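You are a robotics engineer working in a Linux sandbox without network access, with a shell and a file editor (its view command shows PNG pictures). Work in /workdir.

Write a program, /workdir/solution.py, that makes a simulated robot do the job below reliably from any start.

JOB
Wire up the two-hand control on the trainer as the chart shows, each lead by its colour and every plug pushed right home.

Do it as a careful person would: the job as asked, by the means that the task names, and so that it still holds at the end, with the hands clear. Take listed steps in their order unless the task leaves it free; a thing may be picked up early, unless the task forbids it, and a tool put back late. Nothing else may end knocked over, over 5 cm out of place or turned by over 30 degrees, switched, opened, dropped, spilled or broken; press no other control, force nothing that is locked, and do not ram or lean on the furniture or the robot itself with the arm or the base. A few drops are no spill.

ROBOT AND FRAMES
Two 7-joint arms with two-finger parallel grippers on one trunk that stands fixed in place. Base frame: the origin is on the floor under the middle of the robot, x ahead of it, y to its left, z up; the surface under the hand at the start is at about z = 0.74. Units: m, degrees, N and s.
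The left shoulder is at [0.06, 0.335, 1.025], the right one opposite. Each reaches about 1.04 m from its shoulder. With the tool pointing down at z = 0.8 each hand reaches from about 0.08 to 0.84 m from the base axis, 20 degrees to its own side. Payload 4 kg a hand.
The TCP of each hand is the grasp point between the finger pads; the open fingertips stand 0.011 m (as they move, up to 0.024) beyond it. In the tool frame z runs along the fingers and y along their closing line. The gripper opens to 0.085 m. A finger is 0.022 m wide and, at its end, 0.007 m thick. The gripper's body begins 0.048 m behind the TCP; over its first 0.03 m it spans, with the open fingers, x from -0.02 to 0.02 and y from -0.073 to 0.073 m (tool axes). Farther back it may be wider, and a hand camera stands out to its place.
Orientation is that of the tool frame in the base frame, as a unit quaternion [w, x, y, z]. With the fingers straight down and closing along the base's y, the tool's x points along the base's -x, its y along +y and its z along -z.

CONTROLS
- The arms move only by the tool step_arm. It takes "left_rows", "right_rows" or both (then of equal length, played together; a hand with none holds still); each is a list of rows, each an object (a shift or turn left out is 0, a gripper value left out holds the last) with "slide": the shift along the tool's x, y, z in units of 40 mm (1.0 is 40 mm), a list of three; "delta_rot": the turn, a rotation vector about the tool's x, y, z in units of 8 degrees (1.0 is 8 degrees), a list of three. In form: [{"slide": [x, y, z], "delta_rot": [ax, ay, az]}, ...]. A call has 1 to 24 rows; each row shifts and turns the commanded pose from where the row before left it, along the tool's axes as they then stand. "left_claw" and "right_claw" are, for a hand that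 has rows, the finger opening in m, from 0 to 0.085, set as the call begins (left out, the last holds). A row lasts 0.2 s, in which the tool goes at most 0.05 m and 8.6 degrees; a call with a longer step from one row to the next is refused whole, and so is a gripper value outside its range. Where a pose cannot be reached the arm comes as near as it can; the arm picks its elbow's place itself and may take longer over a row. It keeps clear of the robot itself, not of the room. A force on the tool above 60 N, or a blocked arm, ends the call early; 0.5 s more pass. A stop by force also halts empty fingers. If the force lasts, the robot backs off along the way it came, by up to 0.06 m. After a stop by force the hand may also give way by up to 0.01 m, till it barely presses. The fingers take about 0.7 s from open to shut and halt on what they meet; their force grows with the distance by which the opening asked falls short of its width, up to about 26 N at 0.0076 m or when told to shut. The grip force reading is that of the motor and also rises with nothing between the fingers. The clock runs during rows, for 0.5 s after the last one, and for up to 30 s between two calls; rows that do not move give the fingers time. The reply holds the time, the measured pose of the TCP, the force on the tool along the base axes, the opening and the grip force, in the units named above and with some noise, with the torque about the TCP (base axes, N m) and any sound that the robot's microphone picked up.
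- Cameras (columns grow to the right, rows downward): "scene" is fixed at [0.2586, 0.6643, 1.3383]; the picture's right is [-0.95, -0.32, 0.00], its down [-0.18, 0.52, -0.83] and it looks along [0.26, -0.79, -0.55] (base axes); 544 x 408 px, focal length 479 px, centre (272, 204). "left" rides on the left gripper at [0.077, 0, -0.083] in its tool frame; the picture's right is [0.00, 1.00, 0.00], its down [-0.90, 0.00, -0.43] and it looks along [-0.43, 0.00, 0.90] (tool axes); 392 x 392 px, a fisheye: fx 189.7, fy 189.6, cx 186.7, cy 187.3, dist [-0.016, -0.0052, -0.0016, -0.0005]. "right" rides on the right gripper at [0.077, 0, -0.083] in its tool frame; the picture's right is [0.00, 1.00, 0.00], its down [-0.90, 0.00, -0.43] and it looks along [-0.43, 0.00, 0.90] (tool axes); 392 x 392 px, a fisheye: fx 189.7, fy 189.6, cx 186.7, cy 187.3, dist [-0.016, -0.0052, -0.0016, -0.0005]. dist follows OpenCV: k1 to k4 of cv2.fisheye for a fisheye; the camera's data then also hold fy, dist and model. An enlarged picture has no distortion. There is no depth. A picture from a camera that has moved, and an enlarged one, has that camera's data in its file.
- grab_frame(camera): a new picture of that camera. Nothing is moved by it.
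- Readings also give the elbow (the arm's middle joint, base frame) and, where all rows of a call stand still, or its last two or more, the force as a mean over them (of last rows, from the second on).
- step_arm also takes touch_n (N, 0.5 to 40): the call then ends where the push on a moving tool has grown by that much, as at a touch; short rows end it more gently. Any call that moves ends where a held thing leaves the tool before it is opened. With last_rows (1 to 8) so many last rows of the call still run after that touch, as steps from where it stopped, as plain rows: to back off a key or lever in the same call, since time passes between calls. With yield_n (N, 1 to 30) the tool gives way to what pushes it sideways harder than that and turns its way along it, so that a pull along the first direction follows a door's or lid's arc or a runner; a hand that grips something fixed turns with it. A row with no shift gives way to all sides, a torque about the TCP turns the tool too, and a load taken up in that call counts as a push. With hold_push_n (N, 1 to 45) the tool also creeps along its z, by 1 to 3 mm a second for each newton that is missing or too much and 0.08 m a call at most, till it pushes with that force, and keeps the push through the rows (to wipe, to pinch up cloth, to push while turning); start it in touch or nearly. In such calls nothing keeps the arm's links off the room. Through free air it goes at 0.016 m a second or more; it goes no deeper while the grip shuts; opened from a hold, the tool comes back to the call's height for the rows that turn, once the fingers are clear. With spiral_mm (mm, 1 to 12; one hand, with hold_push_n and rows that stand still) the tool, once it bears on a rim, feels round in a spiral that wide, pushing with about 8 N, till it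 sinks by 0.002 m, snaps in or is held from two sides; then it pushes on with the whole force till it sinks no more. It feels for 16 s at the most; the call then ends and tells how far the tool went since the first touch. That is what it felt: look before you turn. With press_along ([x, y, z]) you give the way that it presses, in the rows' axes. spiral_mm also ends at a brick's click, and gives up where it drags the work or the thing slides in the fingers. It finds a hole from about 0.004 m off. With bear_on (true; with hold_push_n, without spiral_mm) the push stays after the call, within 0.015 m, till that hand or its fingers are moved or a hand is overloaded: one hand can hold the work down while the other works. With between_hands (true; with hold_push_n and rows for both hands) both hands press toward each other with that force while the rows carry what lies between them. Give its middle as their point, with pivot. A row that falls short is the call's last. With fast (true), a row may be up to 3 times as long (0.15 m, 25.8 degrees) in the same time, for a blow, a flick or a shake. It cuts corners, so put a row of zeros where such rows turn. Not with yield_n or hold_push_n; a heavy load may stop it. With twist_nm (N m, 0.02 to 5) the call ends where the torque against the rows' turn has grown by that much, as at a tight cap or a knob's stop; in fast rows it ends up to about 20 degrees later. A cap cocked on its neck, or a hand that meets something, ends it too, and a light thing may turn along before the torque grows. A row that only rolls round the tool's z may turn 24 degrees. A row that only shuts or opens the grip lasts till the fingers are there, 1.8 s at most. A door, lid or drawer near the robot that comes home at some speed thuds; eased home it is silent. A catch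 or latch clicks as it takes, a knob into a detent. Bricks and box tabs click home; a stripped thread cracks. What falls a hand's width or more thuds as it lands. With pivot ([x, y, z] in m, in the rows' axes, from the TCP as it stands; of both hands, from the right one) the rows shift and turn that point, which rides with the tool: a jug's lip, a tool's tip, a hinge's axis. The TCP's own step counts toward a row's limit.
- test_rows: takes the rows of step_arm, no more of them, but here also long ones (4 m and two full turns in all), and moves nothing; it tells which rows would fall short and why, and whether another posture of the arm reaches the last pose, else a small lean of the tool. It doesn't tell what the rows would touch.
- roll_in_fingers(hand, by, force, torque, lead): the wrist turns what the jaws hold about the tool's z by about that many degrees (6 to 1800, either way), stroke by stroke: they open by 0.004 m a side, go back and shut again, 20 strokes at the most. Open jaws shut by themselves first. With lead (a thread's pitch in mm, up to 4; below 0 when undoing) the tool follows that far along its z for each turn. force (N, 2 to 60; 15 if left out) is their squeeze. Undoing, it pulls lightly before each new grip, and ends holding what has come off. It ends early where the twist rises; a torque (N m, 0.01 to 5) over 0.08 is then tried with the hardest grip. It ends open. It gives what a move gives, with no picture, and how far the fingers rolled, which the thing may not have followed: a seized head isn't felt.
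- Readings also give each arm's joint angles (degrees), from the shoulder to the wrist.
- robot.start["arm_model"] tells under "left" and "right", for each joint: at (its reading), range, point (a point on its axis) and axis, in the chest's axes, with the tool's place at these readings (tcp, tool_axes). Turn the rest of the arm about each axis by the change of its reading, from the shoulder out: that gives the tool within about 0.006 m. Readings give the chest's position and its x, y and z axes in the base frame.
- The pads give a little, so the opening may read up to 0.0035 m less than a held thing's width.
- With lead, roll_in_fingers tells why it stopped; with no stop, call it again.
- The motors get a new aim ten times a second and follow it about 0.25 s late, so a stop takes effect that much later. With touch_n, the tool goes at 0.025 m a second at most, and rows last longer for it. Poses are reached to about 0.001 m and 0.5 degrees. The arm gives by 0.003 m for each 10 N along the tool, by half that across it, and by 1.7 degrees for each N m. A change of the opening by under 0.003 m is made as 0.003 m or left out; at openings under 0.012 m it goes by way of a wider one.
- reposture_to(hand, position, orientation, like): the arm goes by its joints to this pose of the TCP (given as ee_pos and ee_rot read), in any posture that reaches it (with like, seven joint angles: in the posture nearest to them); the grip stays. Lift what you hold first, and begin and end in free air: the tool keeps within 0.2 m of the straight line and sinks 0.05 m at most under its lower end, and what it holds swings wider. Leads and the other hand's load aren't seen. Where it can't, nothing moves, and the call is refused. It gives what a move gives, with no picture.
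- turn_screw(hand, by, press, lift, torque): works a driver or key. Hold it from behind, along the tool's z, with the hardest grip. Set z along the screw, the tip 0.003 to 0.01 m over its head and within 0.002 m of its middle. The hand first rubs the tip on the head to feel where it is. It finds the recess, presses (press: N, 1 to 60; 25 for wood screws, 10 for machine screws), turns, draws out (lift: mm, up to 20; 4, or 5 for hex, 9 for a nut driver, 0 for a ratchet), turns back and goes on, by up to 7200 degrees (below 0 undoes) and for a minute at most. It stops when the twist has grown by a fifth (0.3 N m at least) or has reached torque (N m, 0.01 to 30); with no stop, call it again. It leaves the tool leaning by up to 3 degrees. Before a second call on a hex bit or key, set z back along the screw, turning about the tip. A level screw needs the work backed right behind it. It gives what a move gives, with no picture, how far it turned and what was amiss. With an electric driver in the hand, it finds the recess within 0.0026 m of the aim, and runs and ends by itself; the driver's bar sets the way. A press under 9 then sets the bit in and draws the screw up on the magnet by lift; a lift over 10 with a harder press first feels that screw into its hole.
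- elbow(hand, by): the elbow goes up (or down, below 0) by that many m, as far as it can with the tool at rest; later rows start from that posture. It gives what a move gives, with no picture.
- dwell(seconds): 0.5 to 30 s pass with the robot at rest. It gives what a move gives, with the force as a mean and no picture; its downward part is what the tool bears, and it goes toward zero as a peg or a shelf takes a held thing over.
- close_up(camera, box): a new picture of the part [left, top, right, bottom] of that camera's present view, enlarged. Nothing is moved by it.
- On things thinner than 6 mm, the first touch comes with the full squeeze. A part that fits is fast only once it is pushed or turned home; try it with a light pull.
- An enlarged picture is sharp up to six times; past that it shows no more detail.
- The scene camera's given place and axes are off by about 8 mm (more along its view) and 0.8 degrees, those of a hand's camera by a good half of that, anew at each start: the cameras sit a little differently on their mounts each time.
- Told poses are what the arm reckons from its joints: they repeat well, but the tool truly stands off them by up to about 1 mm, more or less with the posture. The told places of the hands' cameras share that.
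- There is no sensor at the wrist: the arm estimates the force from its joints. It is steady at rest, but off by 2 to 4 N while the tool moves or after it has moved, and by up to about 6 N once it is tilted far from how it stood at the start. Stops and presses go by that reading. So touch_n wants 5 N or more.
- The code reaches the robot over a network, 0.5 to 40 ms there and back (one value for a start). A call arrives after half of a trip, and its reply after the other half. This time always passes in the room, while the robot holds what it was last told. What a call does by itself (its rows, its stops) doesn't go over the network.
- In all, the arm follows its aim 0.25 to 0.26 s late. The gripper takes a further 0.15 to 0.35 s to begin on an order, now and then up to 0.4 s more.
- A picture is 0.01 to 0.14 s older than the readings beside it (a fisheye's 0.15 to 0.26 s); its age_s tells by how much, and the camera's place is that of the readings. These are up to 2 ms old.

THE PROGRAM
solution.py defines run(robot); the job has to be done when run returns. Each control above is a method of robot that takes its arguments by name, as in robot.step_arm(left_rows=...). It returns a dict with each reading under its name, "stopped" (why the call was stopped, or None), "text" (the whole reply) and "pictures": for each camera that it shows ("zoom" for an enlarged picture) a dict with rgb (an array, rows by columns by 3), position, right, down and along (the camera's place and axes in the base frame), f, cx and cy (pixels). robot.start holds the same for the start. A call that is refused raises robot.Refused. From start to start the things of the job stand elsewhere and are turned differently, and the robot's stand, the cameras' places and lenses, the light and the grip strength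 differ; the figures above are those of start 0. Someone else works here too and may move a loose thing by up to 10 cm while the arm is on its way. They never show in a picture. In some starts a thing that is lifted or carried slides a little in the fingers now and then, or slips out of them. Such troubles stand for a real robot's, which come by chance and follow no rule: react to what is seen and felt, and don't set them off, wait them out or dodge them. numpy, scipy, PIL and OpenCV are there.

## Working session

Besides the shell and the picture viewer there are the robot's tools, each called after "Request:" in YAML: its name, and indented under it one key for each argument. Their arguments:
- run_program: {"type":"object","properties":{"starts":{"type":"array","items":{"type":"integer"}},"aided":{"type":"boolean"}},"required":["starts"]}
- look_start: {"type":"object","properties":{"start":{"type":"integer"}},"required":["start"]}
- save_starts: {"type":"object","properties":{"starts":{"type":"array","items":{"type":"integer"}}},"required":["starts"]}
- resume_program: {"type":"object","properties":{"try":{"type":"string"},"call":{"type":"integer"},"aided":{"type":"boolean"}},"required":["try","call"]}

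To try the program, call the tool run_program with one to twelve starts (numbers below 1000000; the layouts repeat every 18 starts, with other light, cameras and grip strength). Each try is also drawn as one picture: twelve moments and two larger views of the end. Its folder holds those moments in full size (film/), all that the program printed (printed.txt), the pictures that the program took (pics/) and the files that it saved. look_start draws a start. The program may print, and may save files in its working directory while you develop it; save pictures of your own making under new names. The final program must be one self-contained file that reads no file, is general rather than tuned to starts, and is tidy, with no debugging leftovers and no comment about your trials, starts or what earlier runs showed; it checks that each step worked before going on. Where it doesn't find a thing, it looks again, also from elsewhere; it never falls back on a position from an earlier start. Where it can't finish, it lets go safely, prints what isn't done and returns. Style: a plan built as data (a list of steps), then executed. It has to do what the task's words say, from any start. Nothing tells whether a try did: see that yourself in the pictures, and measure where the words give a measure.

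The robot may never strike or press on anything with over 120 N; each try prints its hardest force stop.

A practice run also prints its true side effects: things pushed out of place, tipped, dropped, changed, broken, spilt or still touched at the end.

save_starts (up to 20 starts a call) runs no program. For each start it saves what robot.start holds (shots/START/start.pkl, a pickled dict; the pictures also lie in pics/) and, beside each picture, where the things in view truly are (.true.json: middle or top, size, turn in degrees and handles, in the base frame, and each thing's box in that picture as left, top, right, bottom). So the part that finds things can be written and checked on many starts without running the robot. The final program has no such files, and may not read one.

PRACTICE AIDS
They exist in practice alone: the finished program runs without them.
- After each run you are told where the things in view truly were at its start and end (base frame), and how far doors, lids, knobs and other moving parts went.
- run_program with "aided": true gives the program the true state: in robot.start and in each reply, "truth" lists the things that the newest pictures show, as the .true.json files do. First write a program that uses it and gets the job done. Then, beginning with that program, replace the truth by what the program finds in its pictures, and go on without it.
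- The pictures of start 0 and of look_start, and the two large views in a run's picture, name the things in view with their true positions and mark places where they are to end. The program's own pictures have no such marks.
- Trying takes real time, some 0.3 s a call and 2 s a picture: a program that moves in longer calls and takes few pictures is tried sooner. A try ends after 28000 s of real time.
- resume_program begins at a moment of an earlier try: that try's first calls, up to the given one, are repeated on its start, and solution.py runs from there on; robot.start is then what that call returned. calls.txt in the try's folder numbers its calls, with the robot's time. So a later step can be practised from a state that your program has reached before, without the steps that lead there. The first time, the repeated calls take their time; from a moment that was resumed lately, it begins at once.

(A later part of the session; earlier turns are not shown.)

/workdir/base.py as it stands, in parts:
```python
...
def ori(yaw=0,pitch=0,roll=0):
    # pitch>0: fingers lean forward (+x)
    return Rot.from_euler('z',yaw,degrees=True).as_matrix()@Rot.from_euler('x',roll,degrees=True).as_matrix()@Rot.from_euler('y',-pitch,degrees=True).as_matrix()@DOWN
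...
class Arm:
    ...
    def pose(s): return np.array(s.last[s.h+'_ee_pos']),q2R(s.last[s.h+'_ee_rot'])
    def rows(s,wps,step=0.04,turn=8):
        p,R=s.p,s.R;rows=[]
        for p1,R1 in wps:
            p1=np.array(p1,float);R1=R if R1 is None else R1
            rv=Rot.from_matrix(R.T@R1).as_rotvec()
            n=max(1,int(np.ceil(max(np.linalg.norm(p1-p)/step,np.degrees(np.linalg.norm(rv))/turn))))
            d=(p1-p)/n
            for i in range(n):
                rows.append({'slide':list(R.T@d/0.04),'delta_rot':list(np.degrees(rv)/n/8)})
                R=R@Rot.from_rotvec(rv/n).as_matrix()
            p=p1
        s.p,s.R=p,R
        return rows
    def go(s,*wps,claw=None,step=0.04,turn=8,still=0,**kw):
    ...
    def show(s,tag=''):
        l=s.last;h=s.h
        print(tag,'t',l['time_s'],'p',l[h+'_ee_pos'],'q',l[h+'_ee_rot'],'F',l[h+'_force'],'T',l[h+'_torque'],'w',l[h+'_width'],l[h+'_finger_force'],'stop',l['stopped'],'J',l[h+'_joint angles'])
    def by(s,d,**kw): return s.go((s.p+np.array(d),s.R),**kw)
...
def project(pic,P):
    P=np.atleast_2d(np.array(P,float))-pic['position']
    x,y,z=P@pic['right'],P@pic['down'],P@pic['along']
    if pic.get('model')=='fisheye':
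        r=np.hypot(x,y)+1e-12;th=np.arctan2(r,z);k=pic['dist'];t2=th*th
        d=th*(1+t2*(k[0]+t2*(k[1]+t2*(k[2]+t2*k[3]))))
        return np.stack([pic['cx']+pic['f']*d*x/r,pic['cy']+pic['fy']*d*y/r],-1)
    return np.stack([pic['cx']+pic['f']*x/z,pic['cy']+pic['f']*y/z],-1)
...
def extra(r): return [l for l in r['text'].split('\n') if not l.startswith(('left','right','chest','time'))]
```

```bash
cd /workdir; cat base.py > solution.py; cat >> solution.py <<'EOF'
def run(robot):
    A={h:Arm(robot,h) for h in ['left','right']}
    park={'left':[0.38,0.42,1.02],'right':[0.38,-0.42,1.02]}
    for h in A:A[h].go((park[h],ori()));A[h].show()
    first=True
    for flip in [0,1]:
      for h,sg in [('left',1),('right',-1)]:
        a=A[h]
        if flip:
            J=list(a.last[h+'_joint angles']);J[4]=(J[4]+360)%360-180;J[5]=-J[5];J[6]=(J[6]+360)%360-180
            t=a.last['time_s']
            try:
                a.last=robot.reposture_to(hand=h,position=park[h],orientation=[0,0,1,0],like=J);a.show('flip');print(extra(a.last));a.p,a.R=a.pose()
            except robot.Refused as e: print('refused',e)
        for p in [(0.30,0.35),(0.65,0.40),(0.60,-0.10),(0.28,-0.10),(0.3,0.1)]:
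            a.go(([p[0],p[1]*sg,0.93],ori()));a.show(h)
            for y in [-120,-80,120]:
                a.go(([p[0],p[1]*sg,0.93],ori(y)))
                pp,R=a.pose()
                print('    yaw',y,'err',(pp-[p[0],p[1]*sg,0.93]).round(3),np.degrees(Rot.from_matrix(R.T@ori(y)).magnitude()).round(1),a.last[h+'_joint angles'],a.last[h+'_elbow'],[e[:150] for e in extra(a.last)])
                a.p,a.R=a.pose()
                if y!=-120:a.go(([p[0],p[1]*sg,0.93],ori()))
        a.go((park[h],ori()));a.show()
    r=robot.test_rows(left_rows=[{'slide':[0,0,0],'delta_rot':[0,0,20]},{'slide':[-30,0,0]}]);print(r)
EOF
```

```text
(no output)
```

Request:
run_program:
  starts: [12]

```text
start 12: the program ran to its end; ended at 354 s after 129 calls; force stops 0; side effects: none; picture: runs/007_start12/film.png
truly, at the start (base frame, m): red patch lead middle [0.55, 0.4, 0.743]; red patch plug middle [0.638, 0.379, 0.746], turned -77.0 degrees; red patch plug middle [0.62, 0.457, 0.746], turned -77.0 degrees; black patch lead middle [0.428, 0.184, 0.743]; black patch plug middle [0.518, 0.288, 0.746], turned -87.0 degrees; black patch plug middle [0.528, 0.088, 0.746], turned -87.0 degrees; yellow patch lead middle [0.563, -0.175, 0.743]; yellow patch plug middle [0.616, -0.248, 0.746], turned -118.0 degrees; yellow patch plug middle [0.654, -0.178, 0.746], turned -118.0 degrees; blue patch lead middle [0.48, 0.004, 0.743]; blue patch plug middle [0.534, -0.061, 0.746], turned -120.0 degrees; blue patch plug middle [0.563, -0.009, 0.746], turned -120.0 degrees; right trainer key middle [0.675, -0.067, 0.822], slid to -0.0 (shut 0.0, open 0.004); left trainer key middle [0.675, 0.228, 0.822], slid to -0.0 (shut 0.0, open 0.004)
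truly, at the end (base frame, m): red patch lead middle [0.55, 0.4, 0.743]; red patch plug middle [0.638, 0.379, 0.746], turned -77.0 degrees; red patch plug middle [0.62, 0.457, 0.746], turned -77.0 degrees; black patch lead middle [0.428, 0.184, 0.743]; black patch plug middle [0.518, 0.288, 0.746], turned -87.0 degrees; black patch plug middle [0.528, 0.088, 0.746], turned -87.0 degrees; yellow patch lead middle [0.563, -0.175, 0.743]; yellow patch plug middle [0.616, -0.248, 0.746], turned -118.0 degrees; yellow patch plug middle [0.654, -0.178, 0.746], turned -118.0 degrees; blue patch lead middle [0.48, 0.004, 0.743]; blue patch plug middle [0.534, -0.061, 0.746], turned -120.0 degrees; blue patch plug middle [0.563, -0.009, 0.746], turned -120.0 degrees; left trainer key middle [0.675, 0.228, 0.822], slid to -0.0 (shut 0.0, open 0.004)
truly, parts that move: right trainer key slides from 0 (shut) to 4 (open) mm: -0 at the start, -0 to -0 on the way, -0 at the end; left trainer key slides from 0 (shut) to 4 (open) mm: -0 at the start, -0 to -0 on the way, -0 at the end
.1, 59.9, 74.7, 102.4, 150.6]
    yaw -120 err [ 0.001  0.001 -0.001] 0.3 [-32.4, 65.2, -80.9, 60.4, 64.3, 95.0, 33.1] [0.375, -0.5419, 1.2071] []
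    yaw -80 err [-0. -0.  0.] 0.3 [-33.1, 67.4, -85.9, 60.6, 68.0, 97.4, 72.1] [0.3772, -0.55, 1.1918] []
    yaw 120 err [-0.001  0.    -0.001] 92.5 [-29.6, 82.2, -117.2, 61.6, 96.2, 117.4, 175.1] [0.415, -0.548, 1.0882] []
right t 306.0 p [0.5997, 0.1001, 0.9282] q [-0.002, -0.002, 1.0, -0.004] F [-0.6, 2.2, 1.5] T [-0.14, -0.13, -0.06] w 0.0851 0.2 stop None J [31.2, 72.9, -83.7, 18.5, 78.6, 104.6, 130.0]
    yaw -120 err [ 0.     0.    -0.002] 0.3 [31.1, 72.4, -79.9, 18.6, 74.8, 103.8, 10.1] [0.407, -0.133, 1.158] []
    yaw -80 err [-0.001  0.001 -0.   ] 0.5 [30.5, 71.8, -78.9, 20.5, 73.6, 103.1, 49.2] [0.4082, -0.1369, 1.162] []
    yaw 120 err [-0.001 -0.001 -0.001] 72.5 [30.1, 75.5, -102.4, 21.6, 95.8, 107.8, 175.2] [0.418, -0.138, 1.136] []
right t 319.9 p [0.28, 0.0986, 0.9308] q [0.001, -0.001, 1.0, -0.001] F [0.5, 1.5, 0.9] T [-0.08, 0.19, 0.1] w 0.0851 0.0 stop None J [24.5, 65.8, -95.2, 87.8, 65.9, 95.8, 65.6]
    yaw -120 err [ 0.    -0.001  0.001] 0.3 [25.3, 51.5, -74.8, 87.5, 49.9, 79.9, -43.5] [0.3591, -0.1998, 1.2919] []
    yaw -80 err [0. 0. 0.] 0.4 [24.2, 56.2, -82.1, 88.0, 56.0, 84.4, -8.1] [0.3798, -0.1981, 1.2638] []
    yaw 120 err [0. 0. 0.] 2.4 [30.1, 81.8, -117.1, 87.7, 81.8, 117.2, 175.8] [0.4271, -0.1339, 1.0901] []
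right t 336.6 p [0.2982, -0.1012, 0.9299] q [0.003, 0.003, 1.0, 0.004] F [0.6, 1.7, 2.9] T [-0.15, 0.12, -0.07] w 0.0851 0.1 stop None J [-8.3, 59.5, -104.4, 116.1, 57.1, 87.9, 68.5]
    yaw -120 err [-0.001 -0.    -0.   ] 0.4 [-10.5, 33.6, -79.2, 115.6, 37.9, 62.9, -26.2] [0.282, -0.3822, 1.379] []
    yaw -80 err [ 0.     0.    -0.001] 0.5 [-11.9, 42.6, -88.7, 115.6, 46.0, 70.1, 4.7] [0.3322, -0.3989, 1.3387] []
    yaw 120 err [-0. -0.  0.] 0.3 [1.0, 77.1, -120.5, 115.5, 63.8, 110.6, 175.4] [0.4691, -0.3381, 1.1239] []
 t 354.1 p [0.3789, -0.4214, 1.0218] q [-0.001, 0.003, 1.0, -0.002] F [0.4, 1.5, 1.3] T [-0.13, 0.2, -0.11] w 0.0851 0.1 stop None J [-67.7, 55.4, -114.1, 104.3, 49.9, 100.9, 131.6]
{'stopped': None, 'text': "left hand would fall short: row 2 (row 2: the arm would meet the robot's body; short by 0.945 m and 0.0 degrees; no clear posture reaches the last pose from here)", 'left hand would fall short': "row 2 (row 2: the arm would meet the robot's body; short by 0.945 m and 0.0 degrees; no clear posture reaches the last pose from here)", 'pictures': {}}
```

```bash
cd /workdir; cat runs/007_start12/printed.txt | sed 's/ q \[.*stop / /' | cut -c1-230
```

```text
 t 2.8 p [0.3802, 0.4201, 1.0198] None J [-74.8, 18.0, -74.3, 104.3, 18.0, 71.5, 175.3]
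 t 5.3 p [0.3803, -0.421, 1.0202] None J [-75.2, 17.9, -74.6, 104.4, 18.0, 71.4, 175.6]
left t 6.7 p [0.2993, 0.35, 0.9307] None J [-79.5, 22.7, -92.9, 129.0, 28.0, 55.6, 149.7]
    yaw -120 err [-0.001 -0.001 -0.   ] 23.2 [-42.0, 81.7, -136.5, 129.5, 50.0, 117.4, 175.5] [0.358, 0.6203, 1.0901] []
    yaw -80 err [ 0.001 -0.001  0.   ] 0.5 [-45.2, 78.3, -132.6, 129.5, 51.4, 112.9, 163.1] [0.3382, 0.6329, 1.115] []
    yaw 120 err [-0.     0.001 -0.   ] 0.4 [-78.1, 26.9, -94.9, 128.9, 31.8, 58.0, 24.4] [0.0861, 0.513, 1.4029] []
left t 22.8 p [0.65, 0.3997, 0.9315] None J [-32.7, 71.2, -93.9, 60.1, 74.9, 102.6, 150.5]
    yaw -120 err [-0.002 -0.002  0.001] 91.9 [-29.6, 82.1, -117.1, 62.4, 96.2, 117.2, 175.0] [0.4141, 0.5481, 1.088] []
    yaw -80 err [-0.002 -0.002  0.001] 52.0 [-29.6, 82.0, -117.1, 62.3, 96.2, 117.2, 175.0] [0.4139, 0.548, 1.0889] []
    yaw 120 err [0.001 0.    0.   ] 0.4 [-32.6, 66.5, -83.7, 59.8, 66.2, 96.7, 32.7] [0.3771, 0.546, 1.198] []
left t 37.0 p [0.5986, -0.0999, 0.9281] None J [30.8, 72.7, -83.3, 19.7, 78.1, 104.4, 129.0]
    yaw -120 err [-0.002 -0.    -0.002] 71.5 [30.1, 75.6, -101.9, 22.5, 95.7, 107.7, 175.3] [0.418, 0.137, 1.135] []
    yaw -80 err [-0.003  0.001 -0.002] 30.5 [29.8, 75.7, -101.8, 23.3, 95.5, 107.7, 175.8] [0.4192, 0.1402, 1.135] []
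    yaw 120 err [ 0. -0. -0.] 0.3 [30.8, 74.8, -97.9, 20.0, 92.1, 106.8, 8.3] [0.414, 0.134, 1.1411] []
left t 51.6 p [0.2801, -0.0982, 0.9306] None J [24.1, 65.5, -95.0, 88.2, 65.7, 95.2, 65.8]
    yaw -120 err [-0.     0.002 -0.   ] 2.5 [29.9, 82.0, -117.5, 88.3, 81.9, 117.3, 175.4] [0.4281, 0.1359, 1.0891] []
    yaw -80 err [0.    0.001 0.   ] 0.5 [25.5, 69.9, -100.7, 87.9, 70.3, 101.1, 143.0] [0.4201, 0.172, 1.175] []
    yaw 120 err [-0.     0.001 -0.   ] 0.2 [27.0, 46.7, -66.7, 88.0, 43.8, 74.6, -39.0] [0.3329, 0.2011, 1.318] []
left t 68.1 p [0.2994, 0.1007, 0.9294] None J [-8.2, 60.1, -104.5, 115.7, 57.1, 88.5, 68.8]
    yaw -120 err [-0.  0. -0.] 0.4 [0.7, 77.2, -120.5, 115.5, 63.7, 110.3, 175.6] [0.4689, 0.34, 1.123] []
    yaw -80 err [0. 0. 0.] 0.5 [-4.4, 67.0, -110.5, 115.3, 60.4, 97.6, 143.0] [0.4431, 0.3739, 1.195] []
    yaw 120 err [-0.001 -0.001  0.   ] 0.3 [-6.9, 26.8, -68.7, 115.3, 29.5, 58.0, -16.4] [0.2421, 0.3621, 1.4029] []
 t 85.8 p [0.3812, 0.4208, 1.0193] None J [-67.3, 56.0, -113.9, 104.3, 50.3, 100.7, 131.9]
right t 87.1 p [0.2991, -0.3503, 0.9297] None J [-79.2, 22.8, -92.7, 129.2, 28.3, 55.4, 149.4]
    yaw -120 err [-0.    -0.001 -0.   ] 0.3 [-65.5, 4.0, -61.9, 129.2, 4.6, 49.0, 60.3] [0.0622, -0.3549, 1.4449] []
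    yaw -80 err [-0.     0.    -0.001] 0.4 [-72.8, 5.6, -70.5, 129.2, 6.9, 49.0, 98.2] [0.0608, -0.3661, 1.4438] []
    yaw 120 err [-0.     0.     0.001] 23.2 [-42.0, 81.5, -136.5, 129.6, 50.1, 117.4, 175.4] [0.3579, -0.6203, 1.0909] []
right t 103.4 p [0.6499, -0.4008, 0.9292] None J [-32.6, 71.0, -93.1, 60.0, 74.5, 102.4, 150.4]
    yaw -120 err [-0.  0.  0.] 0.3 [-32.8, 65.1, -80.8, 60.4, 63.8, 94.9, 33.1] [0.373, -0.5442, 1.2081] []
    yaw -80 err [-0.001 -0.001 -0.001] 0.3 [-33.1, 66.9, -84.8, 60.8, 67.2, 96.8, 72.2] [0.376, -0.55, 1.196] []
    yaw 120 err [0. 0. 0.] 92.3 [-30.2, 80.1, -112.8, 60.9, 92.4, 114.6, 175.5] [0.4101, -0.5498, 1.1029] []
right t 118.2 p [0.6022, 0.0991, 0.9308] None J [31.0, 72.4, -81.7, 18.6, 76.6, 104.1, 130.0]
    yaw -120 err [ 0.002 -0.001  0.001] 0.2 [31.4, 72.0, -78.0, 17.7, 73.2, 103.7, 10.8] [0.405, -0.131, 1.1612] []
    yaw -80 err [ 0.    -0.001 -0.   ] 0.3 [30.2, 72.2, -81.1, 20.7, 75.6, 103.4, 48.7] [0.41, -0.1392, 1.1601] []
    yaw 120 err [-0.001  0.001 -0.002] 72.1 [30.4, 75.4, -100.9, 21.4, 94.6, 107.4, 175.4] [0.416, -0.1359, 1.1371] []
right t 133.5 p [0.2792, 0.1002, 0.9304] None J [24.7, 65.8, -95.3, 87.8, 66.2, 95.9, 65.2]
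    yaw -120 err [-0.001  0.     0.   ] 0.1 [25.5, 51.4, -74.5, 87.6, 49.9, 79.6, -43.9] [0.3581, -0.1991, 1.292] []
    yaw -80 err [ 0.    -0.     0.001] 0.2 [24.2, 56.5, -82.5, 87.7, 56.1, 84.9, -8.0] [0.381, -0.198, 1.262] []
    yaw 120 err [-0.001  0.    -0.   ] 2.5 [30.2, 82.0, -117.4, 87.8, 82.0, 117.4, 175.6] [0.4269, -0.1331, 1.0889] []
right t 150.5 p [0.2987, -0.1003, 0.9292] None J [-7.8, 59.7, -104.2, 115.9, 57.3, 88.3, 68.8]
    yaw -120 err [-0.001  0.    -0.001] 0.2 [-10.0, 33.8, -78.8, 115.5, 38.0, 63.1, -26.2] [0.2838, -0.3798, 1.378] []
    yaw -80 err [ 0. -0.  0.] 0.6 [-12.0, 42.6, -88.9, 115.6, 45.9, 70.3, 5.0] [0.331, -0.4, 1.339] []
    yaw 120 err [ 0. -0.  0.] 0.4 [0.7, 76.8, -120.1, 115.1, 63.5, 110.2, 175.5] [0.4691, -0.3399, 1.1259] []
 t 168.9 p [0.3809, -0.4202, 1.0204] None J [-67.7, 55.7, -114.2, 104.6, 50.3, 100.3, 131.7]
flip t 182.5 p [0.38, 0.4198, 1.0202] None J [-69.4, 52.4, -111.2, 104.6, -131.8, -97.0, -45.2]
[]
left t 184.0 p [0.2992, 0.3504, 0.9305] None J [-67.3, 50.7, -110.4, 129.3, -132.1, -78.9, -65.1]
    yaw -120 err [-0.  0.  0.] 0.2 [-55.3, 68.3, -122.8, 129.2, -128.0, -99.0, 36.8] [0.2689, 0.659, 1.185] []
    yaw -80 err [0.001 0.    0.   ] 0.2 [-61.8, 59.1, -115.7, 129.0, -129.3, -88.1, 6.3] [0.2161, 0.6529, 1.246] []
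    yaw 120 err [-0.  0.  0.] 0.4 [-80.5, 14.1, -85.8, 129.0, -162.0, -51.4, -137.0] [0.065, 0.427, 1.4341] []
left t 201.6 p [0.6495, 0.3979, 0.9298] None J [-32.6, 65.2, -81.1, 60.6, -116.2, -94.9, -26.6]
    yaw -120 err [-0.    -0.002  0.   ] 0.4 [-32.9, 71.0, -93.6, 61.0, -105.3, -101.9, 90.1] [0.3862, 0.5549, 1.168] []
    yaw -80 err [0.    0.    0.001] 0.3 [-32.8, 69.1, -89.5, 60.6, -108.3, -99.9, 50.6] [0.382, 0.5512, 1.181] []
    yaw 120 err [-0.    -0.001 -0.001] 0.1 [-30.3, 57.1, -62.5, 61.1, -131.5, -85.7, -140.9] [0.3581, 0.514, 1.2581] []
left t 220.7 p [0.6009, -0.1007, 0.9335] None J [31.2, 70.5, -70.1, 18.7, -115.0, -102.1, -49.3]
    yaw -120 err [-0.     0.     0.003] 0.3 [30.7, 71.3, -75.7, 19.5, -109.8, -102.9, 69.9] [0.4061, 0.1359, 1.1661] []
    yaw -80 err [-0. -0.  0.] 0.3 [30.3, 71.0, -74.0, 20.8, -111.4, -102.0, 29.1] [0.4069, 0.1388, 1.1669] []
    yaw 120 err [ 0.    -0.001  0.   ] 0.3 [31.7, 70.1, -64.2, 18.3, -120.5, -101.4, -168.7] [0.4, 0.1311, 1.173] []
left t 238.7 p [0.2792, -0.0994, 0.9284] None J [24.7, 55.0, -80.2, 88.3, -125.1, -83.2, -107.5]
    yaw -120 err [ 0.     0.001 -0.002] 0.4 [24.9, 69.0, -99.1, 88.1, -111.0, -99.1, 4.0] [0.4201, 0.1769, 1.182] []
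    yaw -80 err [ 0.    -0.     0.001] 0.5 [24.5, 64.5, -93.5, 87.6, -115.3, -94.4, -34.2] [0.4081, 0.184, 1.211] []
    yaw 120 err [ 0.001  0.    -0.   ] 11.7 [57.2, 30.0, -8.3, 88.9, -175.4, -61.4, -175.0] [0.178, 0.1559, 1.3901] []
left t 255.3 p [0.2982, 0.0996, 0.9298] None J [3.1, 18.4, -51.0, 116.2, -162.1, -52.8, -63.7]
    yaw -120 err [-0.001  0.    -0.001] 0.4 [-11.2, 37.7, -83.7, 115.7, -138.2, -66.1, 29.1] [0.3049, 0.3899, 1.362] []
    yaw -80 err [-0.001 -0.    -0.   ] 0.1 [-8.4, 29.3, -72.9, 115.4, -147.1, -59.9, -0.1] [0.2569, 0.369, 1.3952] []
    yaw 120 err [0.001 0.    0.   ] 0.2 [24.3, 13.5, -23.0, 116.1, -173.4, -51.6, -170.9] [0.15, 0.2961, 1.4339] []
 t 273.6 p [0.3823, 0.419, 1.0216] None J [-53.7, 8.7, -43.7, 104.5, -173.3, -69.1, 8.3]
refused it found no way there; nothing moved
right t 274.9 p [0.3005, -0.3503, 0.9292] None J [-65.2, 54.0, -112.3, 129.5, 49.6, 82.1, 111.2]
    yaw -120 err [ 0. -0.  0.] 0.5 [-80.2, 20.8, -91.7, 129.2, 26.3, 54.0, 32.3] [0.073, -0.474, 1.42] []
    yaw -80 err [ 0.    -0.001 -0.   ] 0.4 [-76.1, 33.0, -98.8, 128.9, 37.0, 62.3, 56.5] [0.102, -0.5499, 1.381] []
    yaw 120 err [-0.001  0.001 -0.001] 23.4 [-41.8, 81.7, -136.6, 129.7, 50.1, 117.5, 175.2] [0.3589, -0.6189, 1.09] []
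right t 292.1 p [0.6505, -0.3995, 0.9283] None J [-32.4, 71.1, -93.1, 59.9, 74.7, 102.4, 150.6]
    yaw -120 err [ 0.001  0.001 -0.001] 0.3 [-32.4, 65.2, -80.9, 60.4, 64.3, 95.0, 33.1] [0.375, -0.5419, 1.2071] []
    yaw -80 err [-0. -0.  0.] 0.3 [-33.1, 67.4, -85.9, 60.6, 68.0, 97.4, 72.1] [0.3772, -0.55, 1.1918] []
    yaw 120 err [-0.001  0.    -0.001] 92.5 [-29.6, 82.2, -117.2, 61.6, 96.2, 117.4, 175.1] [0.415, -0.548, 1.0882] []
right t 306.0 p [0.5997, 0.1001, 0.9282] None J [31.2, 72.9, -83.7, 18.5, 78.6, 104.6, 130.0]
    yaw -120 err [ 0.     0.    -0.002] 0.3 [31.1, 72.4, -79.9, 18.6, 74.8, 103.8, 10.1] [0.407, -0.133, 1.158] []
    yaw -80 err [-0.001  0.001 -0.   ] 0.5 [30.5, 71.8, -78.9, 20.5, 73.6, 103.1, 49.2] [0.4082, -0.1369, 1.162] []
    yaw 120 err [-0.001 -0.001 -0.001] 72.5 [30.1, 75.5, -102.4, 21.6, 95.8, 107.8, 175.2] [0.418, -0.138, 1.136] []
right t 319.9 p [0.28, 0.0986, 0.9308] None J [24.5, 65.8, -95.2, 87.8, 65.9, 95.8, 65.6]
    yaw -120 err [ 0.    -0.001  0.001] 0.3 [25.3, 51.5, -74.8, 87.5, 49.9, 79.9, -43.5] [0.3591, -0.1998, 1.2919] []
    yaw -80 err [0. 0. 0.] 0.4 [24.2, 56.2, -82.1, 88.0, 56.0, 84.4, -8.1] [0.3798, -0.1981, 1.2638] []
    yaw 120 err [0. 0. 0.] 2.4 [30.1, 81.8, -117.1, 87.7, 81.8, 117.2, 175.8] [0.4271, -0.1339, 1.0901] []
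right t 336.6 p [0.2982, -0.1012, 0.9299] None J [-8.3, 59.5, -104.4, 116.1, 57.1, 87.9, 68.5]
    yaw -120 err [-0.001 -0.    -0.   ] 0.4 [-10.5, 33.6, -79.2, 115.6, 37.9, 62.9, -26.2] [0.282, -0.3822, 1.379] []
    yaw -80 err [ 0.     0.    -0.001] 0.5 [-11.9, 42.6, -88.7, 115.6, 46.0, 70.1, 4.7] [0.3322, -0.3989, 1.3387] []
    yaw 120 err [-0. -0.  0.] 0.3 [1.0, 77.1, -120.5, 115.5, 63.8, 110.6, 175.4] [0.4691, -0.3381, 1.1239] []
 t 354.1 p [0.3789, -0.4214, 1.0218] None J [-67.7, 55.4, -114.1, 104.3, 49.9, 100.9, 131.6]
{'stopped': None, 'text': "left hand would fall short: row 2 (row 2: the arm would meet the robot's body; short by 0.945 m and 0.0 degrees; no clear posture reaches the last pose from here)", 'left hand would fall short': "row 2 (
```

```bash
cd /workdir; cat > t1.py <<'EOF'
from base import *
import glob
for n in range(7):
  f=pickle.load(open(f'runs/003_start0/c{n}.pkl','rb'))
  for k in range(2):
    z=pickle.load(open(f'runs/003_start0/c{n}_{k}.pkl','rb'))
    u,v=np.meshgrid(np.arange(392.),np.arange(392.))
    d=((u-z['cx'])/z['f'])[...,None]*f['right']+((v-z['cy'])/z['f'])[...,None]*f['down']+f['along']
    uv=project(f,f['position']+d.reshape(-1,3)).reshape(392,392,2).astype(np.float32)
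    a=cv2.remap(f['rgb'],uv[...,0],uv[...,1],cv2.INTER_CUBIC).mean(2).astype(np.float32)
    b=cv2.GaussianBlur(z['rgb'].mean(2).astype(np.float32),(0,0),3)
    M=np.eye(2,3,dtype=np.float32)
    cc,M=cv2.findTransformECC(b,a,M,cv2.MOTION_TRANSLATION)
    print(n,k,round(cc,3),'zoom px',M[:,2].round(2),'mag',round(z['f']/f['f'],2),np.abs(z['along']-f['along']).max().round(4))
EOF
python3 t1.py
python3 - <<'EOF'
import sys;sys.path.insert(0,'/workdir')
from base import *
z=pickle.load(open('/workdir/runs/002_start0/a3.pkl','rb'))
im=cv2.resize(z['rgb'][130:310,120:230,::-1],None,fx=5,fy=5,interpolation=cv2.INTER_CUBIC)
z=pickle.load(open('/workdir/runs/004_start0/h52.pkl','rb'))
im2=cv2.resize(z['rgb'][0:300,110:290,::-1],None,fx=3,fy=3,interpolation=cv2.INTER_CUBIC)
z=pickle.load(open('/workdir/runs/006_start0/a00.pkl','rb'))
im3=cv2.resize(z['rgb'][0:300,110:290,::-1],None,fx=3,fy=3,interpolation=cv2.INTER_CUBIC)
cv2.imwrite('/workdir/v/m.png',np.hstack([im,im2,im3]))
EOF
```

```text
0 0 0.98 zoom px [-2.48 -1.48] mag 3.49 0.0001
0 1 0.986 zoom px [-1.96 -1.07] mag 3.5 0.0001
1 0 0.988 zoom px [-1.89 -0.99] mag 3.48 0.0
1 1 0.98 zoom px [-1.49 -0.91] mag 3.5 0.0001
2 0 0.982 zoom px [-1.89 -0.54] mag 3.48 0.0001
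2 1 0.987 zoom px [-0.85  0.19] mag 3.51 0.0001
3 0 0.989 zoom px [-1.59 -1.3 ] mag 2.79 0.0001
3 1 0.986 zoom px [-1.73 -1.54] mag 2.8 0.0002
4 0 0.985 zoom px [-1.85 -1.58] mag 3.02 0.0
4 1 0.982 zoom px [-2.05 -2.1 ] mag 3.68 0.0
5 0 0.987 zoom px [-2.11 -1.62] mag 3.68 0.0
5 1 0.982 zoom px [-1.63 -1.59] mag 3.04 0.0001
6 0 0.985 zoom px [-1.64 -1.25] mag 3.53 0.0
6 1 0.983 zoom px [-1.58 -1.56] mag 3.56 0.0001
```

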